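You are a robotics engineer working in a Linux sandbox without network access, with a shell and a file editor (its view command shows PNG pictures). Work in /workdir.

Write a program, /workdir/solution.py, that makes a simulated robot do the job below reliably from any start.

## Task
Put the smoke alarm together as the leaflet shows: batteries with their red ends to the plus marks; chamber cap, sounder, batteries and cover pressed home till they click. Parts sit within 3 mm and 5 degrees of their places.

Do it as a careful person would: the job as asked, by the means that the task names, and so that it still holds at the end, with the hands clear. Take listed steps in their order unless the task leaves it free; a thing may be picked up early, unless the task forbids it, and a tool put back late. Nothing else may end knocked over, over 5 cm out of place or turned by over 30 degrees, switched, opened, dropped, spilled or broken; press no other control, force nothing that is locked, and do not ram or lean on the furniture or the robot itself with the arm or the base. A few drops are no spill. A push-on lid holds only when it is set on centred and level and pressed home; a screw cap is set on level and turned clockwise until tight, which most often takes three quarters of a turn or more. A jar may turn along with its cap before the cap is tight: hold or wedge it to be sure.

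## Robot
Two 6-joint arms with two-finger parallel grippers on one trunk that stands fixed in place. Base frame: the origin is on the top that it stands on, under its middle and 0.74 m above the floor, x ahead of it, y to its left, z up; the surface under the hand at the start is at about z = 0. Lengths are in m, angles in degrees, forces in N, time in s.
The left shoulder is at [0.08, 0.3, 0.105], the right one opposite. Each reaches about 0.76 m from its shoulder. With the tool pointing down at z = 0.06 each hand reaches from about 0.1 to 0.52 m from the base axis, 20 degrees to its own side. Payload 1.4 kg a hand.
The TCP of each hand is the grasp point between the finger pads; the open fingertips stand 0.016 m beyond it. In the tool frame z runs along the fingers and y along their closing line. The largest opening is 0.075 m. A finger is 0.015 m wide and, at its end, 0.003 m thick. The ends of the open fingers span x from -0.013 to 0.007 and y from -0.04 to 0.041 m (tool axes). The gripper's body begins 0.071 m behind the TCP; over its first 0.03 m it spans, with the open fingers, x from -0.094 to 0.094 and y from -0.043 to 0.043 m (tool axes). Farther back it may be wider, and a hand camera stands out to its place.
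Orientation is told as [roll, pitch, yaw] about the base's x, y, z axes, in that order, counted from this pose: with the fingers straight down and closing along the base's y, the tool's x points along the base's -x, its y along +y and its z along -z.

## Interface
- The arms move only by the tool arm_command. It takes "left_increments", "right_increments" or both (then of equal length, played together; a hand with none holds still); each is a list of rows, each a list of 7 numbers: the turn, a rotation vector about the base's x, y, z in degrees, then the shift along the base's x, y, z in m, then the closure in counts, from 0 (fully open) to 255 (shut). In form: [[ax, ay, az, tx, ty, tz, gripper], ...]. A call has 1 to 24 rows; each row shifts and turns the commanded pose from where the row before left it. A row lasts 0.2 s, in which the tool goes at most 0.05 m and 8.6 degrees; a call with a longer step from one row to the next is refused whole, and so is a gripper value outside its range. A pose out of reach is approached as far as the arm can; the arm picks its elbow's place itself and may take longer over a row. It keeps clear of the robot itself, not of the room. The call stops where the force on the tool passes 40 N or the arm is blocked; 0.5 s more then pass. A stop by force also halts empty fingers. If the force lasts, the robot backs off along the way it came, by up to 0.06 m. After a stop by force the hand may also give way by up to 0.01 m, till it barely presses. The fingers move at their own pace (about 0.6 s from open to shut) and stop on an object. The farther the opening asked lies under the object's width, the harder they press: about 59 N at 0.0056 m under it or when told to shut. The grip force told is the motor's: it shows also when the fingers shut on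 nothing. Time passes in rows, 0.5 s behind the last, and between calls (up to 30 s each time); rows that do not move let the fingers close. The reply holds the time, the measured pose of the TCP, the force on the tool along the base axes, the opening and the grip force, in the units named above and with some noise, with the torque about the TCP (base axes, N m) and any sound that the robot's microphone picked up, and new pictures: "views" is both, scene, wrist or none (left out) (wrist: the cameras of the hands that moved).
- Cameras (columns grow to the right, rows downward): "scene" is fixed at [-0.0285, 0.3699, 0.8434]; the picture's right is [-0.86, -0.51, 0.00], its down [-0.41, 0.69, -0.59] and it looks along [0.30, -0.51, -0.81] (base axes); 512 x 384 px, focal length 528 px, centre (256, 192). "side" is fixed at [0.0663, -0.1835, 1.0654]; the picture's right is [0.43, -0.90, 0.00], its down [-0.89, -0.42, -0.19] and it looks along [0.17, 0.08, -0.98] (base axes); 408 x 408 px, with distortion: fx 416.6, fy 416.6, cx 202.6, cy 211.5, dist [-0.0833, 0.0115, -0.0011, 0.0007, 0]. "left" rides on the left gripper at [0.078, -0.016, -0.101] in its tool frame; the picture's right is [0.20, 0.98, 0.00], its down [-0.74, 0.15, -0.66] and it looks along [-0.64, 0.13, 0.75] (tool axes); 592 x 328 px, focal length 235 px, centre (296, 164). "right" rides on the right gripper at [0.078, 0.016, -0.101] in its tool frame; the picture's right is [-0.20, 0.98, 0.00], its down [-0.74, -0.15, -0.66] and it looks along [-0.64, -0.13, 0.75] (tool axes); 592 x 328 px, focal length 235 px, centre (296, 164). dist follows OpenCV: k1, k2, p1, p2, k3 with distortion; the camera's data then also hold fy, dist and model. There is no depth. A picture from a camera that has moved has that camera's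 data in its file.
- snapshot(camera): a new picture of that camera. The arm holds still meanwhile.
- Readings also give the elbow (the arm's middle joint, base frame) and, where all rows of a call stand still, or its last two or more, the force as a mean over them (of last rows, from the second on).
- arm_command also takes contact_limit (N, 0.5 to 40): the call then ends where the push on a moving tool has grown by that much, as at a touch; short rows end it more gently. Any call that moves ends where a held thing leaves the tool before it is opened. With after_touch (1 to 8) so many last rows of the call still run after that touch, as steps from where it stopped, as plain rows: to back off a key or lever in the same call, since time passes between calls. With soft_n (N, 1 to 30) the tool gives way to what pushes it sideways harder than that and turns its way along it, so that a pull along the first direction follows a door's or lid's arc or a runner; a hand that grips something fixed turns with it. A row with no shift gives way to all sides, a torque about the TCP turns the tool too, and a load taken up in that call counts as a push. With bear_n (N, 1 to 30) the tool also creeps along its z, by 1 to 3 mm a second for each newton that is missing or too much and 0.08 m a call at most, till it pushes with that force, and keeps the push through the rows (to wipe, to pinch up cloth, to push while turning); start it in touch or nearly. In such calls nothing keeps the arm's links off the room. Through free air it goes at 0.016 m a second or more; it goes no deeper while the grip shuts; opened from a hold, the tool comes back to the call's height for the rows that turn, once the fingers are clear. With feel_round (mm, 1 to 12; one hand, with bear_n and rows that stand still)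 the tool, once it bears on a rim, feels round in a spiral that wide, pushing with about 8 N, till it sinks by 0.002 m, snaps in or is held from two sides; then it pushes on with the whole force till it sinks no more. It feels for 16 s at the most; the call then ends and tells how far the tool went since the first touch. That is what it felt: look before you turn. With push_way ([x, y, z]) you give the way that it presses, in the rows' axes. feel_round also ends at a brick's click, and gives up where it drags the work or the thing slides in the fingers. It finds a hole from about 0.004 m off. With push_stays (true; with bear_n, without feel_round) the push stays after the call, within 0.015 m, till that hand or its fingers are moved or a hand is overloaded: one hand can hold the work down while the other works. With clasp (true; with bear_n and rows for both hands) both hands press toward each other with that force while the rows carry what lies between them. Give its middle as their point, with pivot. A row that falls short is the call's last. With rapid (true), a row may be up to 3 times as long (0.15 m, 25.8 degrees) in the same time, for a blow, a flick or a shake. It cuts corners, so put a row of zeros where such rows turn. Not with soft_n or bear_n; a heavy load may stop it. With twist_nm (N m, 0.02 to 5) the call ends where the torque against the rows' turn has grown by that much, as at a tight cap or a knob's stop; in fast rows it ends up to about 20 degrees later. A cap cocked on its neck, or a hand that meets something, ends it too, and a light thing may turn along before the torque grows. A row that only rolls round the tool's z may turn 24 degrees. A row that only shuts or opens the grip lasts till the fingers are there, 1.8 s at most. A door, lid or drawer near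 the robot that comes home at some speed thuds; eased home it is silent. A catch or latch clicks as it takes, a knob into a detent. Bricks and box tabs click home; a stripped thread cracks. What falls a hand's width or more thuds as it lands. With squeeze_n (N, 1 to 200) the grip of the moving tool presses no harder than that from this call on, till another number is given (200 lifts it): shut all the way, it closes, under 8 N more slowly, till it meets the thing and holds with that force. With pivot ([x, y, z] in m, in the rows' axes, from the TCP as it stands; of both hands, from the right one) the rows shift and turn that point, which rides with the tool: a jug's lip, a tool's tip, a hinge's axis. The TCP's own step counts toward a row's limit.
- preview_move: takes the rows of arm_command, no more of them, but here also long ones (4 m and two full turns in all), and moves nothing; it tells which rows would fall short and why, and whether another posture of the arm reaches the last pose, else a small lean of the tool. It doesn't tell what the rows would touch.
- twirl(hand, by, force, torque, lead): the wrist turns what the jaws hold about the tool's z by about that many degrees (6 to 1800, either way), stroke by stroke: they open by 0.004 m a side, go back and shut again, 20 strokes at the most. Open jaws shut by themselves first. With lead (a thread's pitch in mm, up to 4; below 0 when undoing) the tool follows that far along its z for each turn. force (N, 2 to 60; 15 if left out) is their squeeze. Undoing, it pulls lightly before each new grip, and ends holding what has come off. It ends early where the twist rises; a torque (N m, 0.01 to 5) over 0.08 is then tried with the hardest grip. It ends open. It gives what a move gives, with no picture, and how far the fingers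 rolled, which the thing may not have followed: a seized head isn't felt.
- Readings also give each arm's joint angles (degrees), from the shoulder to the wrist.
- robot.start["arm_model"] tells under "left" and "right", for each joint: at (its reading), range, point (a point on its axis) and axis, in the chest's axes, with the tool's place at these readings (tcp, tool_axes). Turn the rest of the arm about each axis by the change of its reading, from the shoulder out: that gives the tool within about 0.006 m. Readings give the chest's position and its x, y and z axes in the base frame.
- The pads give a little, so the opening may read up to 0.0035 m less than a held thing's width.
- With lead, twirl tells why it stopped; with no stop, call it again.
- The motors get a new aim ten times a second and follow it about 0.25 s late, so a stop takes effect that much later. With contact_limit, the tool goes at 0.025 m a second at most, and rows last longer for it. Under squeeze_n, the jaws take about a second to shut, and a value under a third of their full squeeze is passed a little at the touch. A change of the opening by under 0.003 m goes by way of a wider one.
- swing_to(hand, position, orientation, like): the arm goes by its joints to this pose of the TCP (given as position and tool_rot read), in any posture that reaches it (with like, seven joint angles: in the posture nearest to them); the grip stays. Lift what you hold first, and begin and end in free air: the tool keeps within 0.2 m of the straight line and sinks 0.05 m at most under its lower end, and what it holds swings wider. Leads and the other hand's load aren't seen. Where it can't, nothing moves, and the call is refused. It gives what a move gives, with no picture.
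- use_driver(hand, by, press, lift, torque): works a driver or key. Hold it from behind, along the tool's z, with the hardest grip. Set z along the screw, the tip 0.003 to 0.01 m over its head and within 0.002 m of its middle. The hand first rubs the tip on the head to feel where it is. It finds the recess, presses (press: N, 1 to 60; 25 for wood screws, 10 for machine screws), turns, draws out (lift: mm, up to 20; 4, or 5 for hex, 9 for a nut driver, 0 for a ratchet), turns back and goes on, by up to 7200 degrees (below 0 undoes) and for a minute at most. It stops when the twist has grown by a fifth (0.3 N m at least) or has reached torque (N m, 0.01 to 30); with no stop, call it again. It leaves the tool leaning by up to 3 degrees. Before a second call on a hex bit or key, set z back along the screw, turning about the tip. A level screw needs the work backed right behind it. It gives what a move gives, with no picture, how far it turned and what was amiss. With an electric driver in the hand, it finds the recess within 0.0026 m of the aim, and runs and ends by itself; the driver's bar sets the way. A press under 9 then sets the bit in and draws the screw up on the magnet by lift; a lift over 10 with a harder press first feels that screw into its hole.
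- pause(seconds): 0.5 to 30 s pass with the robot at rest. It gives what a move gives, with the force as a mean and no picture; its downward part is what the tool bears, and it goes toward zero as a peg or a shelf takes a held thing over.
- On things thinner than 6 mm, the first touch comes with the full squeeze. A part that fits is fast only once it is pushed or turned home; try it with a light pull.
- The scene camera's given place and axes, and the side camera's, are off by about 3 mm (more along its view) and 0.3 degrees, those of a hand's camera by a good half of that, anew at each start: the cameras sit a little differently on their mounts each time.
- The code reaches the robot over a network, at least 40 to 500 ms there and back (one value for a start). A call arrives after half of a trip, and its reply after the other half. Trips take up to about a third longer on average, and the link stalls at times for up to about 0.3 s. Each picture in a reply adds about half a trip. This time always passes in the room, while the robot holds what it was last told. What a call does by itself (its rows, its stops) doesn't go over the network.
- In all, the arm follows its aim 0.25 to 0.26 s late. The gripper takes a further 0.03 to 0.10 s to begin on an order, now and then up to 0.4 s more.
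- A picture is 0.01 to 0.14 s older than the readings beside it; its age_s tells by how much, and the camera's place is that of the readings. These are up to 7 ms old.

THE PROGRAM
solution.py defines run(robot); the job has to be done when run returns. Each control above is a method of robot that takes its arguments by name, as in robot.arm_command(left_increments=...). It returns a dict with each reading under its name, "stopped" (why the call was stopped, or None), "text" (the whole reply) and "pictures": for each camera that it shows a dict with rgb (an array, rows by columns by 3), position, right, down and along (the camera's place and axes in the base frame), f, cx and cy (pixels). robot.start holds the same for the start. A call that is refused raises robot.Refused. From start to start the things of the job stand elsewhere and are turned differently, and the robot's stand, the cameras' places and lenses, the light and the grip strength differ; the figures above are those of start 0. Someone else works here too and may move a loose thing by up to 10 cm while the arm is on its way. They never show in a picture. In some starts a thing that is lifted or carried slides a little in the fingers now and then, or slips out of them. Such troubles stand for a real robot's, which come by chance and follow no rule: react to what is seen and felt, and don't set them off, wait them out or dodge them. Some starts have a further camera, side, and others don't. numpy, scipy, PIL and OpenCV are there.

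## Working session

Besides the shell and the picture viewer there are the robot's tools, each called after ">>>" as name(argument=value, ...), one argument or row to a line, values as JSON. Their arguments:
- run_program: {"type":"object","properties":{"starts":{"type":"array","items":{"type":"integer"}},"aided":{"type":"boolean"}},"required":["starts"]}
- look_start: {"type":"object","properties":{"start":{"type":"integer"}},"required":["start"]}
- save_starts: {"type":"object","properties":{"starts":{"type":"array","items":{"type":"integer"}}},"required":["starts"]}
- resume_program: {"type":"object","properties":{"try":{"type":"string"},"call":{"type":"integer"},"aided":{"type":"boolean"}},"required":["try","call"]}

Start 0 reads:
t: 0.0
left_position: [0.3084, 0.2954, 0.1812]
left_tool_rot: [-0.7, -29.4, 0.2]
left_wrist_force: [0.5, -0.3, 0.0]
left_ft_torque: [-0.02, 0.01, -0.03]
left_opening: 0.075
left_finger_force: 0.2
left_joint angles: [0.7, -21.3, 0.0, 111.1, 60.8, 89.7, 0.8]
left_elbow: [-0.0183, 0.3017, 0.3516]
right_position: [0.3968, -0.2953, 0.1189]
right_tool_rot: [0.6, 1.8, 1.0]
right_wrist_force: [0.1, -0.1, -0.7]
right_ft_torque: [0.01, -0.02, -0.03]
right_opening: 0.0748
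right_finger_force: 0.1
right_joint angles: [0.5, 26.3, 0.0, 73.9, 81.7, 89.4, -0.4]
right_elbow: [0.1972, -0.3041, 0.3419]
chest position: [-0.0001, 0.0001, 0.105]
chest axes: [[1.0, 0.0, 0.0], [0.0, 1.0, 0.0], [0.0, 0.0, 1.0]]
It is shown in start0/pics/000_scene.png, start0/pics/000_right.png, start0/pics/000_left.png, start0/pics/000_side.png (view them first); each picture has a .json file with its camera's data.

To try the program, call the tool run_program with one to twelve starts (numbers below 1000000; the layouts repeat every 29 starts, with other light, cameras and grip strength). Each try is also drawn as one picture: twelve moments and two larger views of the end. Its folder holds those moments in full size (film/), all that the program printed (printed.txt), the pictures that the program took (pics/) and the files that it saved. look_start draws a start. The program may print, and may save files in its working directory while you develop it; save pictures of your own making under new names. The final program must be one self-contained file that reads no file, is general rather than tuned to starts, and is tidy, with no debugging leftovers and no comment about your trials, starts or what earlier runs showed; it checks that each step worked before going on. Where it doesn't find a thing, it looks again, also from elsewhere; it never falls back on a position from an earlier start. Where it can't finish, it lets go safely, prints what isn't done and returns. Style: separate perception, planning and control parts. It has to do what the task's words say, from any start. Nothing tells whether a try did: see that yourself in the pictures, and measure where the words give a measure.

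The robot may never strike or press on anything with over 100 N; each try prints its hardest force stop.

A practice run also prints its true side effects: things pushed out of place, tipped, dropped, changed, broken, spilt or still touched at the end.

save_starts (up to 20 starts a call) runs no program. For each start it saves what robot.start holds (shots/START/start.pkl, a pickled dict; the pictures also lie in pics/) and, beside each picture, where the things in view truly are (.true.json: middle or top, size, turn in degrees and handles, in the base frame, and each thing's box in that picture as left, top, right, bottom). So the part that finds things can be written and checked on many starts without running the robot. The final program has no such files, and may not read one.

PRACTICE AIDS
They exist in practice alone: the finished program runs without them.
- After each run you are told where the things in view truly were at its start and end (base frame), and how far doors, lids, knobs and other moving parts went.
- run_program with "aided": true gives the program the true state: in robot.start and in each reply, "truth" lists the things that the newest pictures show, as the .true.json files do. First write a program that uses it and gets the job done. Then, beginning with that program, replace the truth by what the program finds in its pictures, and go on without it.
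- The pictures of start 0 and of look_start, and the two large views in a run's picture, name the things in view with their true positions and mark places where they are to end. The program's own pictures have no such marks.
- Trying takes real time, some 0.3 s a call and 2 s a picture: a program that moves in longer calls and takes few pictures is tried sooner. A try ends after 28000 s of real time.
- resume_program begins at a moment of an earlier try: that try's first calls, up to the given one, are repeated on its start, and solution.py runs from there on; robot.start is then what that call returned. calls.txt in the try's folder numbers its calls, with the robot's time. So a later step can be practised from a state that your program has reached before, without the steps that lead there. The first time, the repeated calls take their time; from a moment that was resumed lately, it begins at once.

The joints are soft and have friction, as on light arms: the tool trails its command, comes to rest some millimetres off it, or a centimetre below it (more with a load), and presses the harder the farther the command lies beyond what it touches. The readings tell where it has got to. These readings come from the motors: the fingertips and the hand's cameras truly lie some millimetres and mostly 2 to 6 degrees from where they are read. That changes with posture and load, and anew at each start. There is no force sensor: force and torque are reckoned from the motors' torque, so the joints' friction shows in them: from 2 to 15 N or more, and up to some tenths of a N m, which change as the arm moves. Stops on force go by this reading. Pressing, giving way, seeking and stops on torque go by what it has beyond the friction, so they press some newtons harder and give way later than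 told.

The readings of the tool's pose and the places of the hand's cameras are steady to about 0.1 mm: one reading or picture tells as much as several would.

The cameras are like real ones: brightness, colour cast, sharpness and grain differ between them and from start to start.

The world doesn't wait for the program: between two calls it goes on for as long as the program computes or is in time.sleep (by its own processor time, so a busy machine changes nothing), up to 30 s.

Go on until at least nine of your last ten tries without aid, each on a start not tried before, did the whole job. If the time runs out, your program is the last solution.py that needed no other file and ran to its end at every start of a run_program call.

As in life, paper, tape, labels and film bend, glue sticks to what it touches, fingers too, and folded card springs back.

```bash
cd /workdir; ls -laR . | head -50; cat start0/pics/*.json; nproc; free -g; python3 -c "import cv2, numpy, scipy; print(cv2.__version__, numpy.__version__, scipy.__version__)"; pip list 2>/dev/null
```

```text
.:
total 16
drwxr-xr-x  4 agent agent 4096 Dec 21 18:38 .
drwxr-xr-x 22 root  root  4096 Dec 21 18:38 ..
drwxr-xr-x  2 agent agent 4096 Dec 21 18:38 pics
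drwxr-xr-x  3 agent agent 4096 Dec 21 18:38 start0

./pics:
total 8
drwxr-xr-x 2 agent agent 4096 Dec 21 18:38 .
drwxr-xr-x 4 agent agent 4096 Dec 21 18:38 ..

./start0:
total 12
drwxr-xr-x 3 agent agent 4096 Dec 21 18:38 .
drwxr-xr-x 4 agent agent 4096 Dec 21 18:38 ..
drwxr-xr-x 2 agent agent 4096 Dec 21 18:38 pics

./start0/pics:
total 1036
drwxr-xr-x 2 agent agent   4096 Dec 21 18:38 .
drwxr-xr-x 3 agent agent   4096 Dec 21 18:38 ..
-rw-r--r-- 1 agent agent    198 Jan  1  1970 000_left.json
-rw-r--r-- 1 agent agent 262069 Jan  1  1970 000_left.png
-rw-r--r-- 1 agent agent    199 Jan  1  1970 000_right.json
-rw-r--r-- 1 agent agent 221392 Jan  1  1970 000_right.png
-rw-r--r-- 1 agent agent    199 Jan  1  1970 000_scene.json
-rw-r--r-- 1 agent agent 304371 Jan  1  1970 000_scene.png
-rw-r--r-- 1 agent agent    276 Jan  1  1970 000_side.json
-rw-r--r-- 1 agent agent 238434 Jan  1  1970 000_side.png
{"position": [0.191, 0.2797, 0.2304], "right": [-0.1751, 0.9786, -0.1088], "down": [0.3222, 0.1613, 0.9328], "along": [0.9303, 0.1282, -0.3435], "f": 235.2, "cx": 296.0, "cy": 164.0, "age_s": 0.116}{"position": [0.3216, -0.2817, 0.223], "right": [0.1867, 0.9824, 0.0057], "down": [0.7624, -0.1485, 0.6299], "along": [0.6197, -0.1134, -0.7766], "f": 235.2, "cx": 296.0, "cy": 164.0, "age_s": 0.119}{"position": [-0.0285, 0.3699, 0.8434], "right": [-0.8599, -0.5104, 0.0], "down": [-0.4125, 0.6949, -0.589], "along": [0.3006, -0.5065, -0.8081], "f": 527.5, "cx": 256.0, "cy": 192.0, "age_s": 0.127}{"position": [0.0663, -0.1835, 1.0654], "right": [0.4285, -0.9035, 0.0], "down": [-0.8864, -0.4204, -0.1937], "along": [0.175, 0.083, -0.9811], "f": 416.6, "cx": 202.6, "cy": 211.5, "fy": 416.6, "dist": [-0.0833, 0.0115, -0.0011, 0.0007, 0], "model": "radial", "age_s": 0.127}2
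               total        used        free      shared  buff/cache   available
Mem:               3           0           3           0           0           3
Swap:              0           0           0
4.12.0 2.3.5 1.16.1
```

View /workdir/start0/pics/000_scene.png

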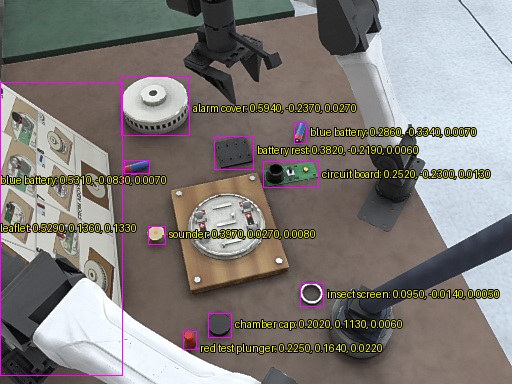

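View /workdir/start0/pics/000_right.png

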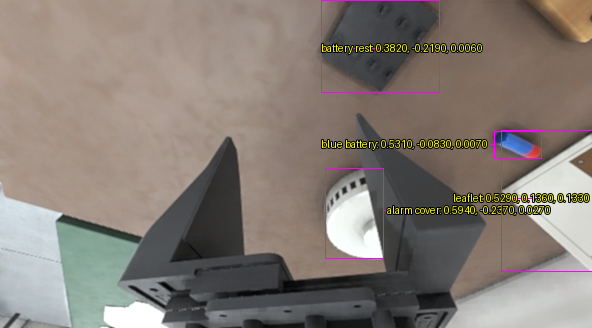

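View /workdir/start0/pics/000_left.png

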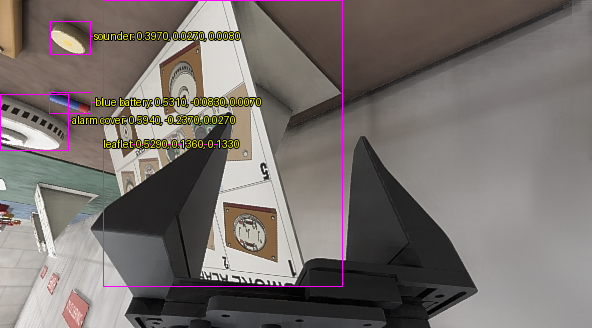

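View /workdir/start0/pics/000_side.png

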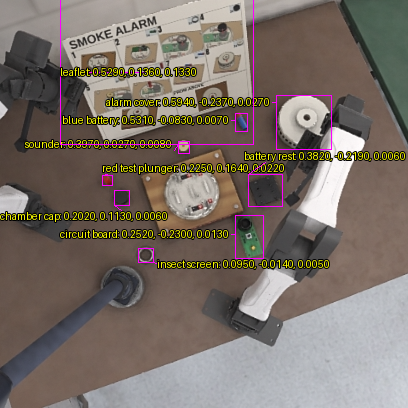

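>>> save_starts(
  starts=[0,1,2,3,4,5,6,7,8,9,10,11,12,13,14,15,16,17,18,19],
)

```text
shots/0: start.pkl, pics/000_scene.true.json, pics/000_right.true.json, pics/000_left.true.json, pics/000_side.true.json
shots/1: start.pkl, pics/000_scene.true.json, pics/000_right.true.json, pics/000_left.true.json, pics/000_side.true.json
shots/2: start.pkl, pics/000_scene.true.json, pics/000_right.true.json, pics/000_left.true.json, pics/000_side.true.json
shots/3: start.pkl, pics/000_scene.true.json, pics/000_right.true.json, pics/000_left.true.json, pics/000_side.true.json
shots/4: start.pkl, pics/000_scene.true.json, pics/000_right.true.json, pics/000_left.true.json, pics/000_side.true.json
shots/5: start.pkl, pics/000_scene.true.json, pics/000_right.true.json, pics/000_left.true.json, pics/000_side.true.json
shots/6: start.pkl, pics/000_scene.true.json, pics/000_right.true.json, pics/000_left.true.json, pics/000_side.true.json
shots/7: start.pkl, pics/000_scene.true.json, pics/000_right.true.json, pics/000_left.true.json, pics/000_side.true.json
shots/8: start.pkl, pics/000_scene.true.json, pics/000_right.true.json, pics/000_left.true.json, pics/000_side.true.json
shots/9: start.pkl, pics/000_scene.true.json, pics/000_right.true.json, pics/000_left.true.json, pics/000_side.true.json
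shots/10: start.pkl, pics/000_scene.true.json, pics/000_right.true.json, pics/000_left.true.json, pics/000_side.true.json
shots/11: start.pkl, pics/000_scene.true.json, pics/000_right.true.json, pics/000_left.true.json, pics/000_side.true.json
shots/12: start.pkl, pics/000_scene.true.json, pics/000_right.true.json, pics/000_left.true.json, pics/000_side.true.json
shots/13: start.pkl, pics/000_scene.true.json, pics/000_right.true.json, pics/000_left.true.json, pics/000_side.true.json
shots/14: start.pkl, pics/000_scene.true.json, pics/000_right.true.json, pics/000_left.true.json, pics/000_side.true.json
shots/15: start.pkl, pics/000_scene.true.json, pics/000_right.true.json, pics/000_left.true.json, pics/000_side.true.json
shots/16: start.pkl, pics/000_scene.true.json, pics/000_right.true.json, pics/000_left.true.json, pics/000_side.true.json
shots/17: start.pkl, pics/000_scene.true.json, pics/000_right.true.json, pics/000_left.true.json, pics/000_side.true.json
shots/18: start.pkl, pics/000_scene.true.json, pics/000_right.true.json, pics/000_left.true.json, pics/000_side.true.json
shots/19: start.pkl, pics/000_scene.true.json, pics/000_right.true.json, pics/000_left.true.json, pics/000_side.true.json
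```

>>> look_start(
  start=1,
)

```text
t: 0.0
left_position: [0.3969, 0.2949, 0.1123]
left_tool_rot: [-0.5, 0.9, -0.2]
left_wrist_force: [-0.7, 0.1, -0.1]
left_ft_torque: [-0.03, 0.03, 0.06]
left_opening: 0.0751
left_finger_force: 0.0
left_joint angles: [0.6, 25.2, 0.0, 76.8, 78.9, 89.5, 0.4]
left_elbow: [0.1931, 0.2991, 0.3441]
right_position: [0.3972, -0.295, 0.1188]
right_tool_rot: [0.5, 1.9, -0.2]
right_wrist_force: [0.8, 1.2, -0.5]
right_ft_torque: [0.03, -0.01, 0.0]
right_opening: 0.0751
right_finger_force: 0.1
right_joint angles: [0.5, 26.3, 0.0, 73.8, 81.7, 89.5, 0.7]
right_elbow: [0.1941, -0.2991, 0.3437]
chest position: [-0.0001, -0.0001, 0.105]
chest axes: [[1.0, 0.0, 0.0], [0.0, 1.0, 0.0], [0.0, 0.0, 1.0]]
pictures: runs/002_start1/pics/000_scene.png, runs/002_start1/pics/000_right.png, runs/002_start1/pics/000_left.png, runs/002_start1/pics/000_side.png
```

```bash
cd /workdir; ls shots/0 shots/0/pics; cat shots/0/pics/000_scene.true.json; python3 -c "
import pickle,pprint
s=pickle.load(open('shots/0/start.pkl','rb'))
for k,v in s.items():
    if k=='pictures':
        for c,p in v.items(): print(c,{a:(b if a!='rgb' else b.shape) for a,b in p.items()})
    else: print(k,repr(v))
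"
```

```text
shots/0:
pics
start.pkl

shots/0/pics:
000_left.json
000_left.png
000_left.true.json
000_right.json
000_right.png
000_right.true.json
000_scene.json
000_scene.png
000_scene.true.json
000_side.json
000_side.png
000_side.true.json
{"time_s": 0.0, "things": [{"name": "circuit board", "centre": [0.252, -0.23, 0.013], "size": [0.106, 0.042, 0.026], "yaw": 44.0, "tilt": 0, "foot_top_z": [0.0, 0.026], "box": [263, 161, 318, 187]}, {"name": "insect screen", "centre": [0.095, -0.014, 0.005], "size": [0.038, 0.038, 0.01], "yaw": 168.0, "tilt": 0, "foot_top_z": [0.0, 0.01], "box": [300, 283, 323, 306]}, {"name": "red test plunger", "centre": [0.225, 0.164, 0.022], "size": [0.016, 0.016, 0.043], "yaw": -65.0, "tilt": 0, "foot_top_z": [0.0, 0.043], "box": [183, 331, 196, 349]}, {"name": "chamber cap", "centre": [0.202, 0.113, 0.006], "size": [0.038, 0.038, 0.012], "yaw": 44.0, "tilt": 0, "foot_top_z": [0.0, 0.012], "box": [208, 313, 231, 337]}, {"name": "sounder", "centre": [0.397, 0.027, 0.008], "size": [0.03, 0.03, 0.016], "yaw": -58.0, "tilt": 0, "foot_top_z": [0.0, 0.016], "box": [148, 226, 165, 244]}, {"name": "blue battery", "centre": [0.286, -0.334, 0.007], "size": [0.05, 0.014, 0.015], "yaw": 104.0, "tilt": 0, "foot_top_z": [0.0, 0.015], "box": [294, 122, 306, 143]}, {"name": "blue battery", "centre": [0.531, -0.083, 0.007], "size": [0.05, 0.014, 0.015], "yaw": 51.0, "tilt": 0, "foot_top_z": [0.0, 0.015], "box": [124, 160, 149, 173]}, {"name": "alarm cover", "centre": [0.594, -0.237, 0.027], "size": [0.142, 0.142, 0.054], "yaw": 132.0, "tilt": 0, "foot_top_z": [0.0, 0.055], "box": [121, 76, 189, 135]}, {"name": "battery rest", "centre": [0.382, -0.219, 0.006], "size": [0.07, 0.068, 0.011], "yaw": -45.0, "tilt": 0, "foot_top_z": [0.0, 0.011], "box": [214, 136, 253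, 169]}, {"name": "leaflet", "centre": [0.529, 0.136, 0.133], "size": [0.42, 0.193, 0.265], "yaw": -46.0, "tilt": 0, "foot_top_z": [0.0, 0.265], "box": [0, 82, 122, 375]}]}stopped None
text 't: 0.0\nleft_position: [0.3084, 0.2954, 0.1812]\nleft_tool_rot: [-0.7, -29.4, 0.2]\nleft_wrist_force: [0.5, -0.3, 0.0]\nleft_ft_torque: [-0.02, 0.01, -0.03]\nleft_opening: 0.075\nleft_finger_force: 0.2\nleft_joint angles: [0.7, -21.3, 0.0, 111.1, 60.8, 89.7, 0.8]\nleft_elbow: [-0.0183, 0.3017, 0.3516]\nright_position: [0.3968, -0.2953, 0.1189]\nright_tool_rot: [0.6, 1.8, 1.0]\nright_wrist_force: [0.1, -0.1, -0.7]\nright_ft_torque: [0.01, -0.02, -0.03]\nright_opening: 0.0748\nright_finger_force: 0.1\nright_joint angles: [0.5, 26.3, 0.0, 73.9, 81.7, 89.4, -0.4]\nright_elbow: [0.1972, -0.3041, 0.3419]\nchest position: [-0.0001, 0.0001, 0.105]\nchest axes: [[1.0, 0.0, 0.0], [0.0, 1.0, 0.0], [0.0, 0.0, 1.0]]'
t 0.0
left_position [0.3084, 0.2954, 0.1812]
left_tool_rot [-0.7, -29.4, 0.2]
left_wrist_force [0.5, -0.3, 0.0]
left_ft_torque [-0.02, 0.01, -0.03]
left_opening 0.075
left_finger_force 0.2
left_joint angles [0.7, -21.3, 0.0, 111.1, 60.8, 89.7, 0.8]
left_elbow [-0.0183, 0.3017, 0.3516]
right_position [0.3968, -0.2953, 0.1189]
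right_tool_rot [0.6, 1.8, 1.0]
right_wrist_force [0.1, -0.1, -0.7]
right_ft_torque [0.01, -0.02, -0.03]
right_opening 0.0748
right_finger_force 0.1
right_joint angles [0.5, 26.3, 0.0, 73.9, 81.7, 89.4, -0.4]
right_elbow [0.1972, -0.3041, 0.3419]
chest position [-0.0001, 0.0001, 0.105]
chest axes [[1.0, 0.0, 0.0], [0.0, 1.0, 0.0], [0.0, 0.0, 1.0]]
scene {'position': array([-0.0285,  0.3699,  0.8434]), 'right': array([-0.8599, -0.5104,  0.    ]), 'down': array([-0.4125,  0.6949, -0.589 ]), 'along': array([ 0.3006, -0.5065, -0.8081]), 'f': 527.5, 'cx': 256.0, 'cy': 192.0, 'age_s': 0.127, 'rgb': (384, 512, 3)}
right {'position': array([ 0.3216, -0.2817,  0.223 ]), 'right': array([0.1867, 0.9824, 0.0057]), 'down': array([ 0.7624, -0.1485,  0.6299]), 'along': array([ 0.6197, -0.1134, -0.7766]), 'f': 235.2, 'cx': 296.0, 'cy': 164.0, 'age_s': 0.119, 'rgb': (328, 592, 3)}
left {'position': array([0.191 , 0.2797, 0.2304]), 'right': array([-0.1751,  0.9786, -0.1088]), 'down': array([0.3222, 0.1613, 0.9328]), 'along': array([ 0.9303,  0.1282, -0.3435]), 'f': 235.2, 'cx': 296.0, 'cy': 164.0, 'age_s': 0.116, 'rgb': (328, 592, 3)}
side {'position': array([ 0.0663, -0.1835,  1.0654]), 'right': array([ 0.4285, -0.9035,  0.    ]), 'down': array([-0.8864, -0.4204, -0.1937]), 'along': array([ 0.175 ,  0.083 , -0.9811]), 'f': 416.6, 'cx': 202.6, 'cy': 211.5, 'fy': 416.6, 'dist': array([-0.0833,  0.0115, -0.0011,  0.0007,  0.    ]), 'model': 'radial', 'age_s': 0.127, 'rgb': (408, 408, 3)}
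arm_model {'left': {'at': [0.73, -21.29, 0.0, 111.06, 60.8, 89.75, 0.85], 'range': [[-148.0, 173.0], [-88.0, 118.0], [0.0, 0.0], [2.0, 175.0], [-88.0, 88.0], [2.0, 178.0], [-118.0, 118.0]], 'point': [[0.06, 0.3, -0.0409], [0.08, 0.2997, 0.0], [0.08, 0.2997, 0.0], [-0.0159, 0.3009, 0.246], [0.2289, 0.2978, 0.307], [0.2996, 0.2969, 0.262], [0.2826, 0.297, 0.2118]], 'axis': [[0.0, 0.0, -1.0], [0.0128, 0.9999, 0.0], [0.0, 0.0, 0.0], [0.0128, 0.9999, 0.0], [0.0128, 0.9999, 0.0], [0.8709, -0.0111, 0.4913], [-0.4912, 0.0107, 0.871]], 'slides': [False, False, False, False, False, False, False], 'tcp': [0.3086, 0.2954, 0.0761], 'tool_axes': [[-0.871, -0.0037, -0.4912], [0.002, 0.9999, -0.0111], [0.4912, -0.0107, -0.871]]}, 'right': {'at': [0.54, 26.26, 0.0, 73.88, 81.69, 89.39, -0.42], 'range': [[-148.0, 173.0], [-88.0, 118.0], [0.0, 0.0], [2.0, 175.0], [-88.0, 88.0], [2.0, 178.0], [-118.0, 118.0]], 'point': [[0.06, -0.3, -0.0409], [0.08, -0.2998, 0.0], [0.08, -0.2998, 0.0], [0.1968, -0.2987, 0.2368], [0.4485, -0.2963, 0.2527], [0.4856, -0.296, 0.1775], [0.445, -0.296, 0.1435]], 'axis': [[0.0, 0.0, 1.0], [-0.0094, 1.0, 0.0], [0.0, 0.0, 0.0], [-0.0094, 1.0, 0.0], [-0.0094, 1.0, 0.0], [-0.9994, -0.0094, 0.0319], [-0.032, 0.0103, -0.9994]], 'slides': [False, False, False, False, False, False, False], 'tcp': [0.3969, -0.2954, 0.014], 'tool_axes': [[-0.9994, -0.0167, 0.0318], [-0.0164, 0.9998, 0.0108], [-0.032, 0.0103, -0.9994]]}}
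```

>>> save_starts(
  starts=[20,21,22,23,24,25,26,27,28,29,30,31,32,33,34,35,36,37,38,39],
)

```text
shots/20: start.pkl, pics/000_scene.true.json, pics/000_right.true.json, pics/000_left.true.json, pics/000_side.true.json
shots/21: start.pkl, pics/000_scene.true.json, pics/000_right.true.json, pics/000_left.true.json, pics/000_side.true.json
shots/22: start.pkl, pics/000_scene.true.json, pics/000_right.true.json, pics/000_left.true.json, pics/000_side.true.json
shots/23: start.pkl, pics/000_scene.true.json, pics/000_right.true.json, pics/000_left.true.json, pics/000_side.true.json
shots/24: start.pkl, pics/000_scene.true.json, pics/000_right.true.json, pics/000_left.true.json, pics/000_side.true.json
shots/25: start.pkl, pics/000_scene.true.json, pics/000_right.true.json, pics/000_left.true.json, pics/000_side.true.json
shots/26: start.pkl, pics/000_scene.true.json, pics/000_right.true.json, pics/000_left.true.json, pics/000_side.true.json
shots/27: start.pkl, pics/000_scene.true.json, pics/000_right.true.json, pics/000_left.true.json, pics/000_side.true.json
shots/28: start.pkl, pics/000_scene.true.json, pics/000_right.true.json, pics/000_left.true.json, pics/000_side.true.json
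shots/29: start.pkl, pics/000_scene.true.json, pics/000_right.true.json, pics/000_left.true.json, pics/000_side.true.json
shots/30: start.pkl, pics/000_scene.true.json, pics/000_right.true.json, pics/000_left.true.json, pics/000_side.true.json
shots/31: start.pkl, pics/000_scene.true.json, pics/000_right.true.json, pics/000_left.true.json, pics/000_side.true.json
shots/32: start.pkl, pics/000_scene.true.json, pics/000_right.true.json, pics/000_left.true.json, pics/000_side.true.json
shots/33: start.pkl, pics/000_scene.true.json, pics/000_right.true.json, pics/000_left.true.json, pics/000_side.true.json
shots/34: start.pkl, pics/000_scene.true.json, pics/000_right.true.json, pics/000_left.true.json, pics/000_side.true.json
shots/35: start.pkl, pics/000_scene.true.json, pics/000_right.true.json, pics/000_left.true.json, pics/000_side.true.json
shots/36: start.pkl, pics/000_scene.true.json, pics/000_right.true.json, pics/000_left.true.json, pics/000_side.true.json
shots/37: start.pkl, pics/000_scene.true.json, pics/000_right.true.json, pics/000_left.true.json, pics/000_side.true.json
shots/38: start.pkl, pics/000_scene.true.json, pics/000_right.true.json, pics/000_left.true.json, pics/000_side.true.json
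shots/39: start.pkl, pics/000_scene.true.json, pics/000_right.true.json, pics/000_left.true.json, pics/000_side.true.json
```

View /workdir/runs/002_start1/pics/000_scene.png

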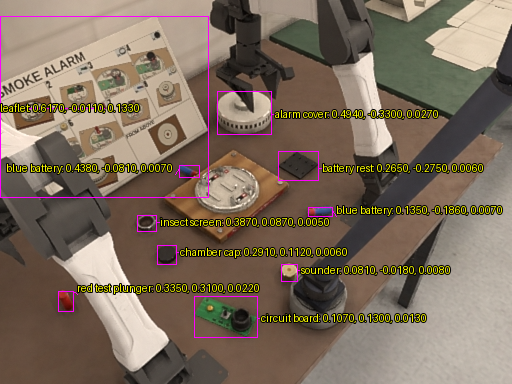

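```bash
cd /workdir; mkdir -p tmp; cat > tools.py <<'E'
import pickle, json, numpy as np, cv2
def load(s):
    return pickle.load(open(f'/workdir/shots/{s}/start.pkl','rb'))
def truth(s):
    import glob
    out={}
    for f in sorted(glob.glob(f'/workdir/shots/{s}/pics/*.true.json')):
        for t in json.load(open(f))['things']:
            out[(t['name'],tuple(t['centre']))]=t
    return list(out.values())
def save(name,rgb,scale=1):
    if scale!=1: rgb=cv2.resize(rgb,None,fx=scale,fy=scale,interpolation=cv2.INTER_CUBIC)
    cv2.imwrite('/workdir/tmp/'+name,cv2.cvtColor(rgb,cv2.COLOR_RGB2BGR))
def montage(ims,cols):
    h=max(i.shape[0] for i in ims); w=max(i.shape[1] for i in ims)
    rows=(len(ims)+cols-1)//cols
    M=np.zeros((rows*h,cols*w,3),np.uint8)
    for k,i in enumerate(ims):
        r,c=divmod(k,cols); M[r*h:r*h+i.shape[0],c*w:c*w+i.shape[1]]=i
    return M
E
python3 -c "
from tools import *
ims=[]
for s in range(40):
    st=load(s)
    print(s,[ (k,v['rgb'].shape[:2],round(v['f']),v['position'].round(2).tolist()) for k,v in st['pictures'].items() if k in('scene','side')], st['left_position'],st['right_position'])
for n,r in enumerate([range(0,12),range(12,24),range(24,36)]):
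    ims=[]
    for s in r:
        i=load(s)['pictures']['scene']['rgb'].copy(); cv2.putText(i,str(s),(5,20),0,0.7,(255,255,0),2); ims.append(i)
    save(f'm{n}.png',montage(ims,4))
"
```

```text
0 [('scene', (384, 512), 528, [-0.03, 0.37, 0.84]), ('side', (408, 408), 417, [0.07, -0.18, 1.07])] [0.3084, 0.2954, 0.1812] [0.3968, -0.2953, 0.1189]
1 [('scene', (384, 512), 490, [-0.25, 0.43, 0.79]), ('side', (408, 408), 325, [-0.28, -0.5, 0.79])] [0.3969, 0.2949, 0.1123] [0.3972, -0.295, 0.1188]
2 [('scene', (384, 512), 528, [-0.44, -0.9, 0.97]), ('side', (408, 408), 450, [-0.1, 0.36, 0.94])] [0.3975, 0.2954, 0.1136] [0.3975, -0.2948, 0.1191]
3 [('scene', (384, 512), 470, [-0.27, 0.28, 0.9]), ('side', (408, 408), 437, [-0.1, -0.97, 0.79])] [0.3984, 0.2949, 0.1162] [0.3975, -0.2955, 0.1191]
4 [('scene', (384, 512), 528, [-0.23, 0.33, 0.87]), ('side', (408, 408), 509, [0.59, -1.25, 1.42])] [0.3988, 0.2953, 0.1091] [0.3993, -0.2958, 0.1267]
5 [('scene', (384, 512), 481, [-0.13, -0.52, 0.76]), ('side', (408, 408), 509, [0.55, -0.82, 0.97])] [0.1601, 0.5415, 0.1241] [0.399, -0.2958, 0.1255]
6 [('scene', (384, 512), 528, [-0.4, -1.06, 1.27]), ('side', (408, 408), 390, [0.4, -0.43, 0.96])] [0.3974, 0.2951, 0.1129] [0.3973, -0.2951, 0.1193]
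7 [('scene', (384, 512), 446, [-0.13, -0.57, 0.73]), ('side', (408, 408), 509, [-0.41, -1.14, 1.13])] [0.1897, 0.6288, 0.1087] [0.3967, -0.2954, 0.1188]
8 [('scene', (384, 512), 395, [-0.14, -0.57, 0.95]), ('side', (408, 408), 509, [-0.4, -0.93, 1.56])] [0.3975, 0.2951, 0.1079] [0.3968, -0.2951, 0.1192]
9 [('scene', (384, 512), 528, [-0.41, -1.19, 1.38]), ('side', (408, 408), 460, [-0.24, 0.46, 0.75])] [0.3962, 0.2957, 0.1187] [0.3959, -0.2951, 0.1257]
10 [('scene', (384, 512), 491, [-0.25, -0.54, 0.65]), ('side', (408, 408), 340, [-0.24, 0.75, 0.65])] [0.3972, 0.2953, 0.1083] [0.397, -0.2954, 0.1194]
11 [('scene', (384, 512), 439, [-0.23, 0.31, 0.91]), ('side', (408, 408), 363, [0.46, -1.01, 0.71])] [0.3975, 0.2956, 0.1143] [0.3947, -0.2957, 0.121]
12 [('scene', (384, 512), 462, [-0.44, -0.77, 0.79]), ('side', (408, 408), 509, [-0.45, 0.38, 0.79])] [0.3952, 0.2952, 0.1127] [0.3988, -0.2954, 0.1191]
13 [('scene', (384, 512), 528, [-0.92, -1.21, 1.02]), ('side', (408, 408), 409, [-0.38, -0.67, 0.8])] [0.3974, 0.2953, 0.1129] [0.3968, -0.2953, 0.1192]
14 [('scene', (384, 512), 438, [-0.12, 0.26, 0.94]), ('side', (408, 408), 509, [-0.31, -0.63, 1.23])] [0.3969, 0.2952, 0.1132] [0.3967, -0.2953, 0.1193]
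15 [('scene', (384, 512), 528, [-0.54, -0.89, 1.54]), ('side', (408, 408), 348, [-0.07, 0.03, 1.1])] [0.3925, 0.2955, 0.114] [0.3971, -0.2957, 0.1189]
16 [('scene', (384, 512), 528, [-0.18, 0.34, 0.82]), ('side', (408, 408), 441, [-0.16, -0.28, 1.41])] [0.3961, 0.2947, 0.1127] [0.3973, -0.2952, 0.1191]
17 [('scene', (384, 512), 392, [0.27, -0.92, 0.7]), ('side', (408, 408), 340, [-0.04, -0.03, 1.06])] [0.3949, 0.295, 0.1128] [0.3987, -0.2951, 0.1187]
18 [('scene', (384, 512), 528, [-0.31, 0.42, 0.74]), ('side', (408, 408), 381, [0.06, -0.24, 1.09])] [0.3958, 0.295, 0.1196] [0.3973, -0.2952, 0.1256]
19 [('scene', (384, 512), 472, [0.57, -0.9, 0.66]), ('side', (408, 408), 509, [-0.13, -0.4, 1.43])] [0.3928, 0.2955, 0.1129] [0.3991, -0.2951, 0.1187]
20 [('scene', (384, 512), 528, [-0.48, -0.85, 1.39]), ('side', (408, 408), 395, [0.04, -0.57, 0.79])] [0.3958, 0.2954, 0.1243] [0.3993, -0.2959, 0.1271]
21 [('scene', (384, 512), 528, [-0.54, -1.42, 1.0]), ('side', (408, 408), 407, [-0.21, 0.43, 0.8])] [0.3976, 0.2956, 0.1174] [0.3947, -0.296, 0.1239]
22 [('scene', (384, 512), 403, [0.47, 0.36, 0.94]), ('side', (408, 408), 438, [-0.16, 0.26, 0.94])] [0.3957, 0.295, 0.1068] [0.3975, -0.2957, 0.1196]
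23 [('scene', (384, 512), 528, [-0.18, -1.03, 1.23]), ('side', (408, 408), 380, [0.63, 0.25, 0.96])] [0.3977, 0.2953, 0.1071] [0.3975, -0.2957, 0.125]
24 [('scene', (384, 512), 528, [-0.41, 0.47, 1.15]), ('side', (408, 408), 500, [-0.07, -1.03, 1.11])] [0.3964, 0.2953, 0.1126] [0.3972, -0.2953, 0.1192]
25 [('scene', (384, 512), 528, [-0.43, -0.99, 1.08]), ('side', (408, 408), 378, [0.55, -0.86, 0.85])] [0.3983, 0.2953, 0.1169] [0.3965, -0.295, 0.1189]
26 [('scene', (384, 512), 445, [-0.19, -0.54, 0.73]), ('side', (408, 408), 327, [-0.25, 0.66, 0.9])] [0.19, 0.6288, 0.1095] [0.3971, -0.2946, 0.1191]
27 [('scene', (384, 512), 528, [-0.05, -0.17, 1.4]), ('side', (408, 408), 338, [-0.18, -0.88, 0.37])] [0.3957, 0.2954, 0.1172] [0.3978, -0.295, 0.1191]
28 [('scene', (384, 512), 384, [0.24, -1.0, 0.66]), ('side', (408, 408), 478, [-0.25, -0.32, 1.39])] [0.3965, 0.2953, 0.1126] [0.3966, -0.2956, 0.1199]
29 [('scene', (384, 512), 528, [0.05, 0.34, 0.9]), ('side', (408, 408), 509, [0.39, -1.19, 1.49])] [0.3084, 0.2957, 0.1813] [0.3971, -0.2957, 0.119]
30 [('scene', (384, 512), 439, [-0.15, -0.61, 0.78]), ('side', (408, 408), 355, [0.08, -0.05, 1.07])] [0.3972, 0.2949, 0.1124] [0.3972, -0.2949, 0.1187]
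31 [('scene', (384, 512), 528, [-0.24, -0.75, 1.21]), ('side', (408, 408), 369, [0.62, 0.21, 0.93])] [0.3975, 0.2956, 0.1134] [0.3975, -0.2949, 0.1189]
32 [('scene', (384, 512), 446, [-0.22, 0.22, 0.97]), ('side', (408, 408), 434, [0.52, -0.96, 1.29])] [0.3982, 0.295, 0.116] [0.3974, -0.2955, 0.1191]
33 [('scene', (384, 512), 528, [-0.33, -0.96, 1.04]), ('side', (408, 408), 373, [-0.07, -0.19, 1.09])] [0.3986, 0.2951, 0.1088] [0.3994, -0.2955, 0.1269]
34 [('scene', (384, 512), 504, [-0.3, -0.34, 0.83]), ('side', (408, 408), 509, [-0.69, -0.73, 1.33])] [0.1602, 0.5412, 0.1242] [0.399, -0.296, 0.1254]
35 [('scene', (384, 512), 528, [-0.46, -1.07, 1.23]), ('side', (408, 408), 353, [-0.18, -0.56, 0.75])] [0.3976, 0.2949, 0.113] [0.397, -0.2953, 0.1191]
36 [('scene', (384, 512), 528, [-0.29, -0.79, 0.96]), ('side', (408, 408), 509, [-0.64, -1.44, 1.47])] [0.1896, 0.6291, 0.1087] [0.3966, -0.2952, 0.119]
37 [('scene', (384, 512), 457, [-0.28, -0.55, 0.89]), ('side', (408, 408), 375, [0.02, -0.07, 1.11])] [0.3974, 0.2949, 0.1077] [0.397, -0.2952, 0.1193]
38 [('scene', (384, 512), 505, [-0.24, 0.49, 0.72]), ('side', (408, 408), 509, [-0.76, -1.69, 1.42])] [0.3963, 0.2956, 0.1185] [0.3957, -0.295, 0.1253]
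39 [('scene', (384, 512), 528, [-0.34, -0.69, 1.01]), ('side', (408, 408), 354, [0.05, 0.76, 0.78])] [0.3976, 0.2951, 0.108] [0.3969, -0.2953, 0.1194]
```

View /workdir/tmp/m0.png

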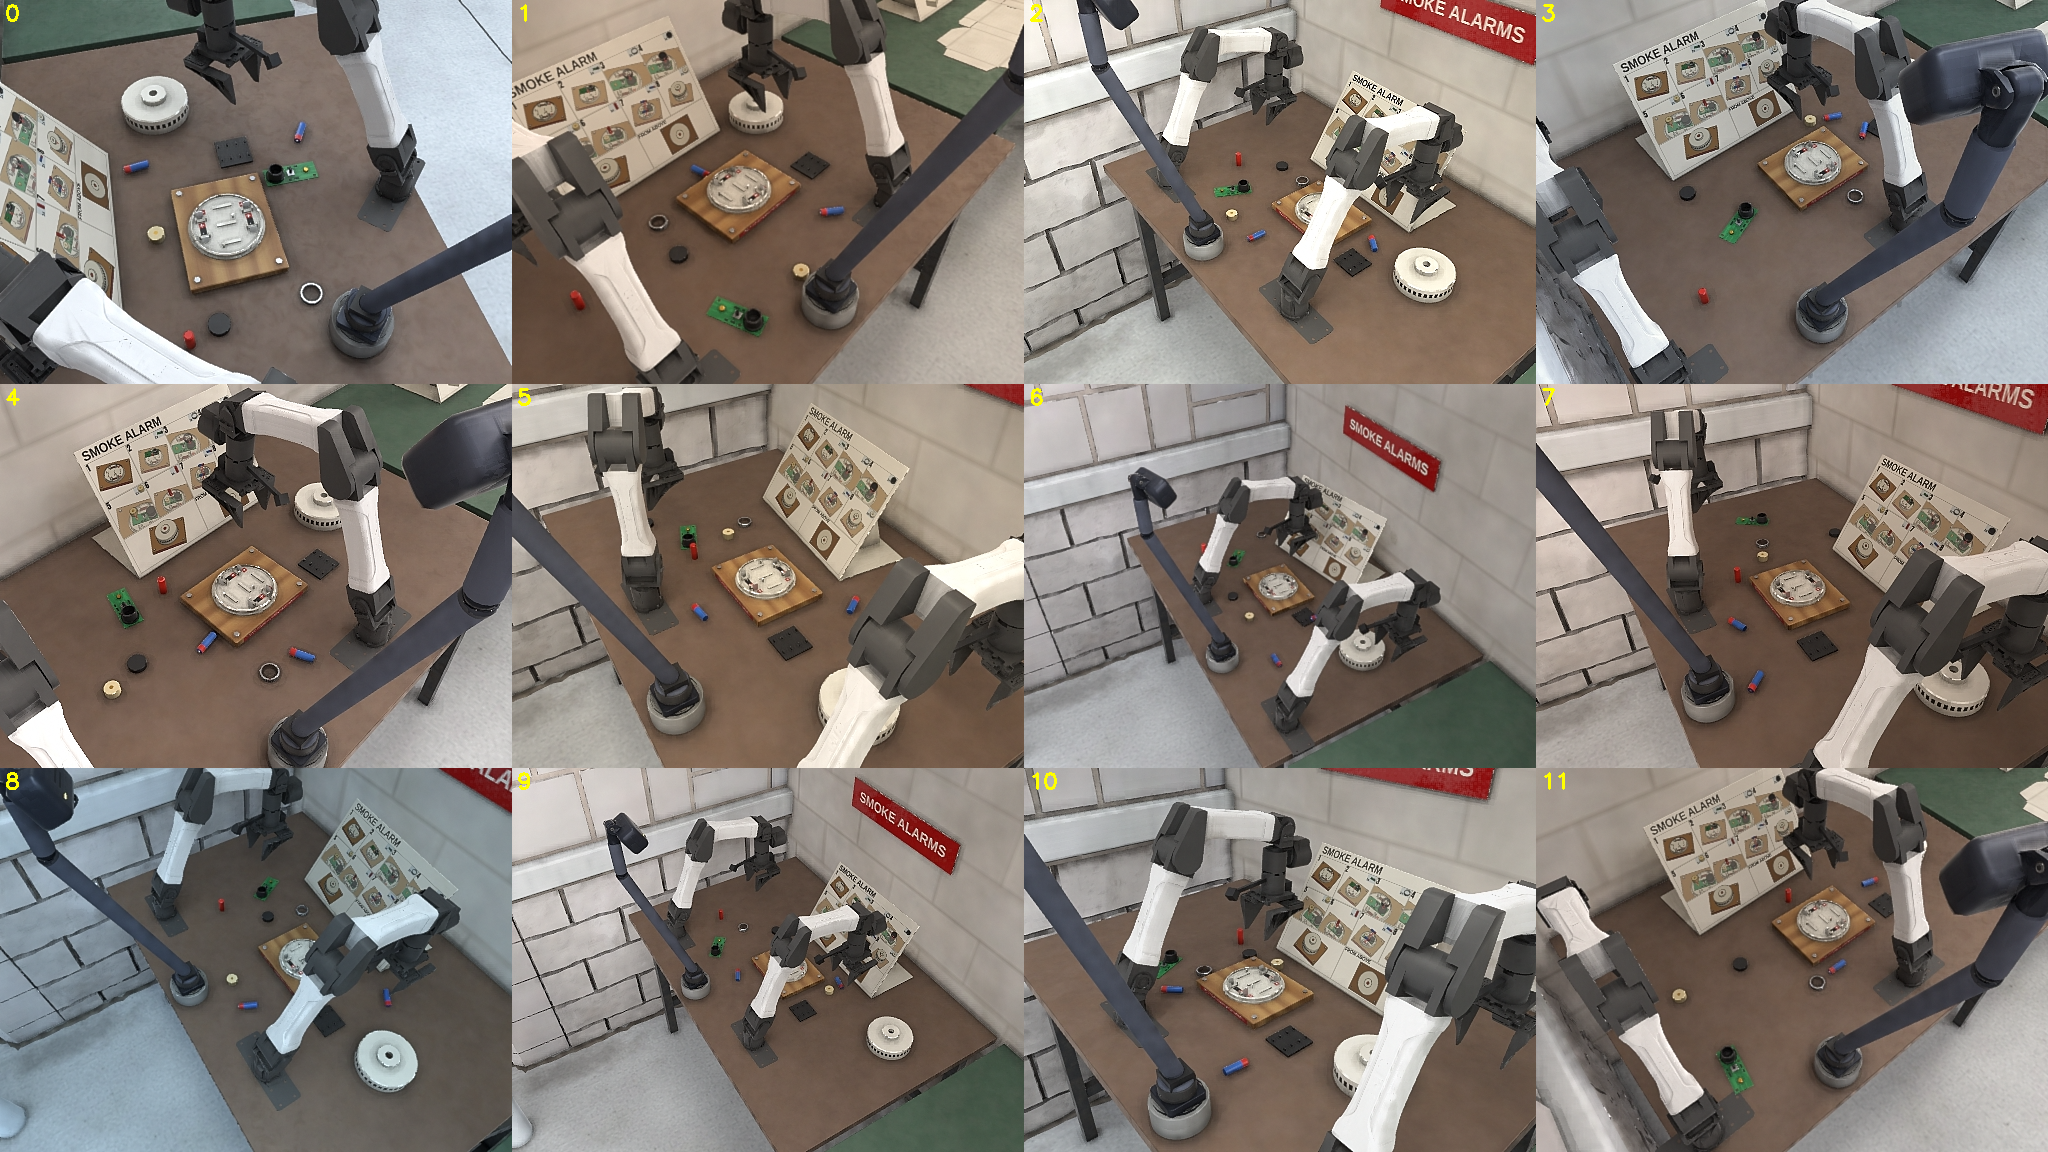

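```bash
cd /workdir; python3 -c "
from tools import *
names=['circuit board','insect screen','chamber cap','sounder','red test plunger','blue battery','alarm cover','battery rest','leaflet']
al=set()
for s in range(29):
    T=truth(s)+truth(s+29) if s<11 else truth(s)
    seen=set();line=[]
    for n in names:
        for t in T:
            al.add(t['name'])
            if t['name']==n and (n,tuple(np.round(t['centre'],2))) not in seen:
                seen.add((n,tuple(np.round(t['centre'],2))))
                line.append('%s(%d,%d,%d)'%(n.split()[-1][:4],t['centre'][0]*1000,t['centre'][1]*1000,t['yaw']))
    print(s,' '.join(line))
print(al)
"
```

```text
0 boar(252,-230,44) scre(95,-14,168) cap(202,113,44) soun(397,27,-58) plun(225,164,-65) batt(286,-334,104) batt(531,-83,51) cove(594,-237,132) rest(382,-219,-45) leaf(529,136,-46)
1 boar(107,130,-162) scre(387,87,6) cap(291,112,-147) soun(81,-18,119) plun(335,310,-160) batt(438,-81,-172) batt(135,-186,51) cove(494,-330,-163) rest(265,-275,-90) leaf(617,-11,-90)
2 boar(188,152,-26) scre(375,58,-43) cap(374,156,153) soun(121,54,-96) plun(276,250,-104) batt(350,-262,56) batt(126,-54,177) cove(362,-420,162) rest(265,-275,-90) leaf(560,-79,-92)
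3 boar(294,1,-66) scre(184,-260,-83) cap(440,53,-121) soun(452,-339,1) plun(177,164,-141) batt(428,-398,68) batt(332,-425,127) cove(427,-658,-21) rest(317,-478,-78) leaf(603,-144,-87)
4 boar(480,15,166) scre(144,-84,-27) cap(343,83,-125) soun(328,151,-165) plun(457,-73,55) batt(282,-44,102) batt(126,-156,21) cove(379,-525,-91) rest(265,-375,-90) leaf(618,-268,-90)
5 boar(247,485,-113) scre(407,461,108) cap(174,601,155) soun(340,431,67) plun(222,394,165) batt(447,40,33) batt(144,204,95) cove(277,-177,-153) rest(265,25,-90)
6 boar(270,459,-135) scre(428,546,-104) cap(159,258,-84) soun(161,130,-7) plun(175,555,122) batt(364,13,-179) batt(146,-88,-91) cove(401,-190,-18) rest(332,40,-84) leaf(587,280,-78)
7 boar(379,615,-34) scre(345,469,16) cap(570,414,-90) soun(313,402,-141) plun(208,338,128) batt(98,-5,-140) batt(135,174,112) cove(438,-205,128) rest(265,25,-90)
8 boar(391,221,-151) scre(433,75,120) cap(326,110,-139) soun(113,-36,3) plun(220,217,-91) batt(444,-308,-124) batt(108,-128,154) cove(313,-440,-23) rest(265,-275,-90) leaf(600,-31,-95)
9 boar(161,153,-129) scre(295,195,163) cap(397,113,151) soun(392,-249,65) plun(249,293,-24) batt(442,-240,-104) batt(154,-21,61) cove(432,-520,161) rest(265,-275,-90) leaf(591,-140,-89)
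10 boar(218,448,26) scre(279,357,91) cap(416,351,-22) soun(435,262,80) plun(440,423,62) batt(176,334,135) batt(136,30,-4) cove(318,-146,178) rest(265,25,-90) leaf(577,119,-93)
11 boar(135,179,-10) scre(187,-104,-2) cap(353,11,-23) soun(366,179,72) plun(451,-224,34) batt(192,-173,91) batt(355,-452,-104) cove(392,-624,14) rest(265,-425,-90) leaf(608,-164,-86)
12 boar(189,34,-156) scre(46,-175,-90) cap(329,36,-162) soun(82,90,163) plun(101,-63,109) batt(242,-445,151) batt(304,-337,-52) cove(296,-591,160) rest(165,-375,-90) leaf(519,-107,-88)
13 boar(229,128,81) scre(411,-258,33) cap(185,286,107) soun(306,47,103) plun(166,7,20) batt(293,-387,-78) batt(76,-126,3) cove(122,-503,50) rest(215,-325,-90) leaf(562,-55,-89)
14 boar(298,-8,-21) scre(125,-170,54) cap(408,-63,-72) soun(307,-84,-126) plun(184,115,-47) batt(144,-269,-21) batt(452,-335,-131) cove(414,-497,-86) rest(265,-425,-90) leaf(622,-217,-93)
15 boar(365,168,13) scre(186,-40,63) cap(173,25,165) soun(438,264,59) plun(161,198,-174) batt(127,-108,122) batt(360,-296,170) cove(392,-472,28) rest(265,-275,-90) leaf(591,-68,-95)
16 boar(568,76,92) scre(180,-169,-58) cap(333,42,63) soun(338,185,-124) plun(264,-44,19) batt(193,-328,91) batt(391,-441,-73) cove(348,-592,-20) rest(265,-375,-90) leaf(579,-287,-87)
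17 boar(239,163,124) scre(444,-72,49) cap(379,238,-56) soun(308,-13,-71) plun(392,-4,-136) batt(133,-308,94) batt(162,-134,124) cove(531,-474,-123) rest(265,-375,-90) leaf(604,-141,-86)
18 boar(241,243,26) scre(162,-148,81) cap(400,97,179) soun(90,-8,122) plun(334,175,151) batt(166,-35,-118) batt(135,-229,-145) cove(271,-440,14) rest(265,-275,-90) leaf(624,-71,-88)
19 boar(146,194,-146) scre(450,-123,99) cap(450,-4,114) soun(287,46,-14) plun(178,-179,37) batt(450,-194,-27) batt(331,-407,-179) cove(198,-528,115) rest(265,-325,-90) leaf(595,-207,-88)
20 boar(184,497,-13) scre(380,492,24) cap(176,220,33) soun(286,545,-167) plun(263,356,-156) batt(372,-36,-115) batt(149,24,140) cove(224,-164,102) rest(371,19,-114) leaf(551,267,-87)
21 boar(146,169,123) scre(322,193,-92) cap(438,217,59) soun(328,95,-26) plun(443,-143,-121) batt(106,-46,-110) batt(209,-385,-41) cove(443,-474,36) rest(265,-275,-90) leaf(608,-108,-85)
22 boar(372,20,-47) scre(123,-125,-135) cap(435,-95,68) soun(363,171,173) plun(468,-251,135) batt(213,-26,-165) batt(190,-418,-105) cove(348,-537,20) rest(265,-375,-90) leaf(621,-69,-89)
23 boar(64,-152,-73) scre(464,55,71) cap(314,-85,51) soun(301,55,-112) plun(100,56,21) batt(182,-91,-170) batt(141,-520,-115) cove(298,-620,-118) rest(265,-425,-90) leaf(585,-225,-82)
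24 boar(227,155,-34) scre(398,91,43) cap(418,275,-41) soun(444,-17,-58) plun(331,160,16) batt(405,-239,-23) batt(438,-163,38) cove(190,-514,-9) rest(265,-275,-90) leaf(598,-74,-84)
25 boar(181,184,-10) scre(90,-34,-92) cap(153,-170,112) soun(305,-8,-19) plun(105,-111,139) batt(356,-494,14) batt(421,-475,-60) cove(266,-632,-90) rest(265,-425,-90) leaf(623,-183,-88)
26 boar(189,417,86) scre(317,401,105) cap(192,587,-168) soun(251,463,-40) plun(409,572,-89) batt(371,-231,-173) batt(68,84,-36) cove(427,-65,-4) rest(265,25,-90)
27 boar(131,13,37) scre(124,155,37) cap(393,68,-75) soun(344,5,21) plun(483,-114,115) batt(453,-271,96) batt(161,-226,51) cove(417,-421,-91) rest(265,-375,-90) leaf(621,-228,-93)
28 boar(196,-42,16) scre(138,-236,-102) cap(255,137,111) soun(435,211,-53) plun(362,-18,175) batt(145,-387,-102) batt(448,-386,-101) cove(243,-559,81) rest(265,-375,-90) leaf(588,-266,-91)
{'white pizza box lid flap', 'battery rest', 'red test plunger', 'circuit board', 'chamber cap', 'sounder', 'insect screen', 'leaflet', 'blue battery', 'alarm cover'}
```

```bash
cd /workdir; python3 -c "
from tools import *
for n,r in enumerate([range(12,24),range(24,29)]):
    ims=[]
    for s in r:
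        i=load(s)['pictures']['scene']['rgb'].copy(); cv2.putText(i,str(s),(5,20),0,0.7,(255,255,0),2); ims.append(i)
ims=[]
for s in [1,3,4,5,7,11,10,14]:
    st=load(s)['pictures']
    ims+= [st['left']['rgb'],st['right']['rgb']]
save('w.png',montage(ims,3)[:328*4])
i=load(1)['pictures']['scene']['rgb'][0:210,0:220]; j=load(0)['pictures']['side']['rgb'][0:150,50:260]
save('l.png',montage([i,j],2),4)
"
```

```text
(no output)
```

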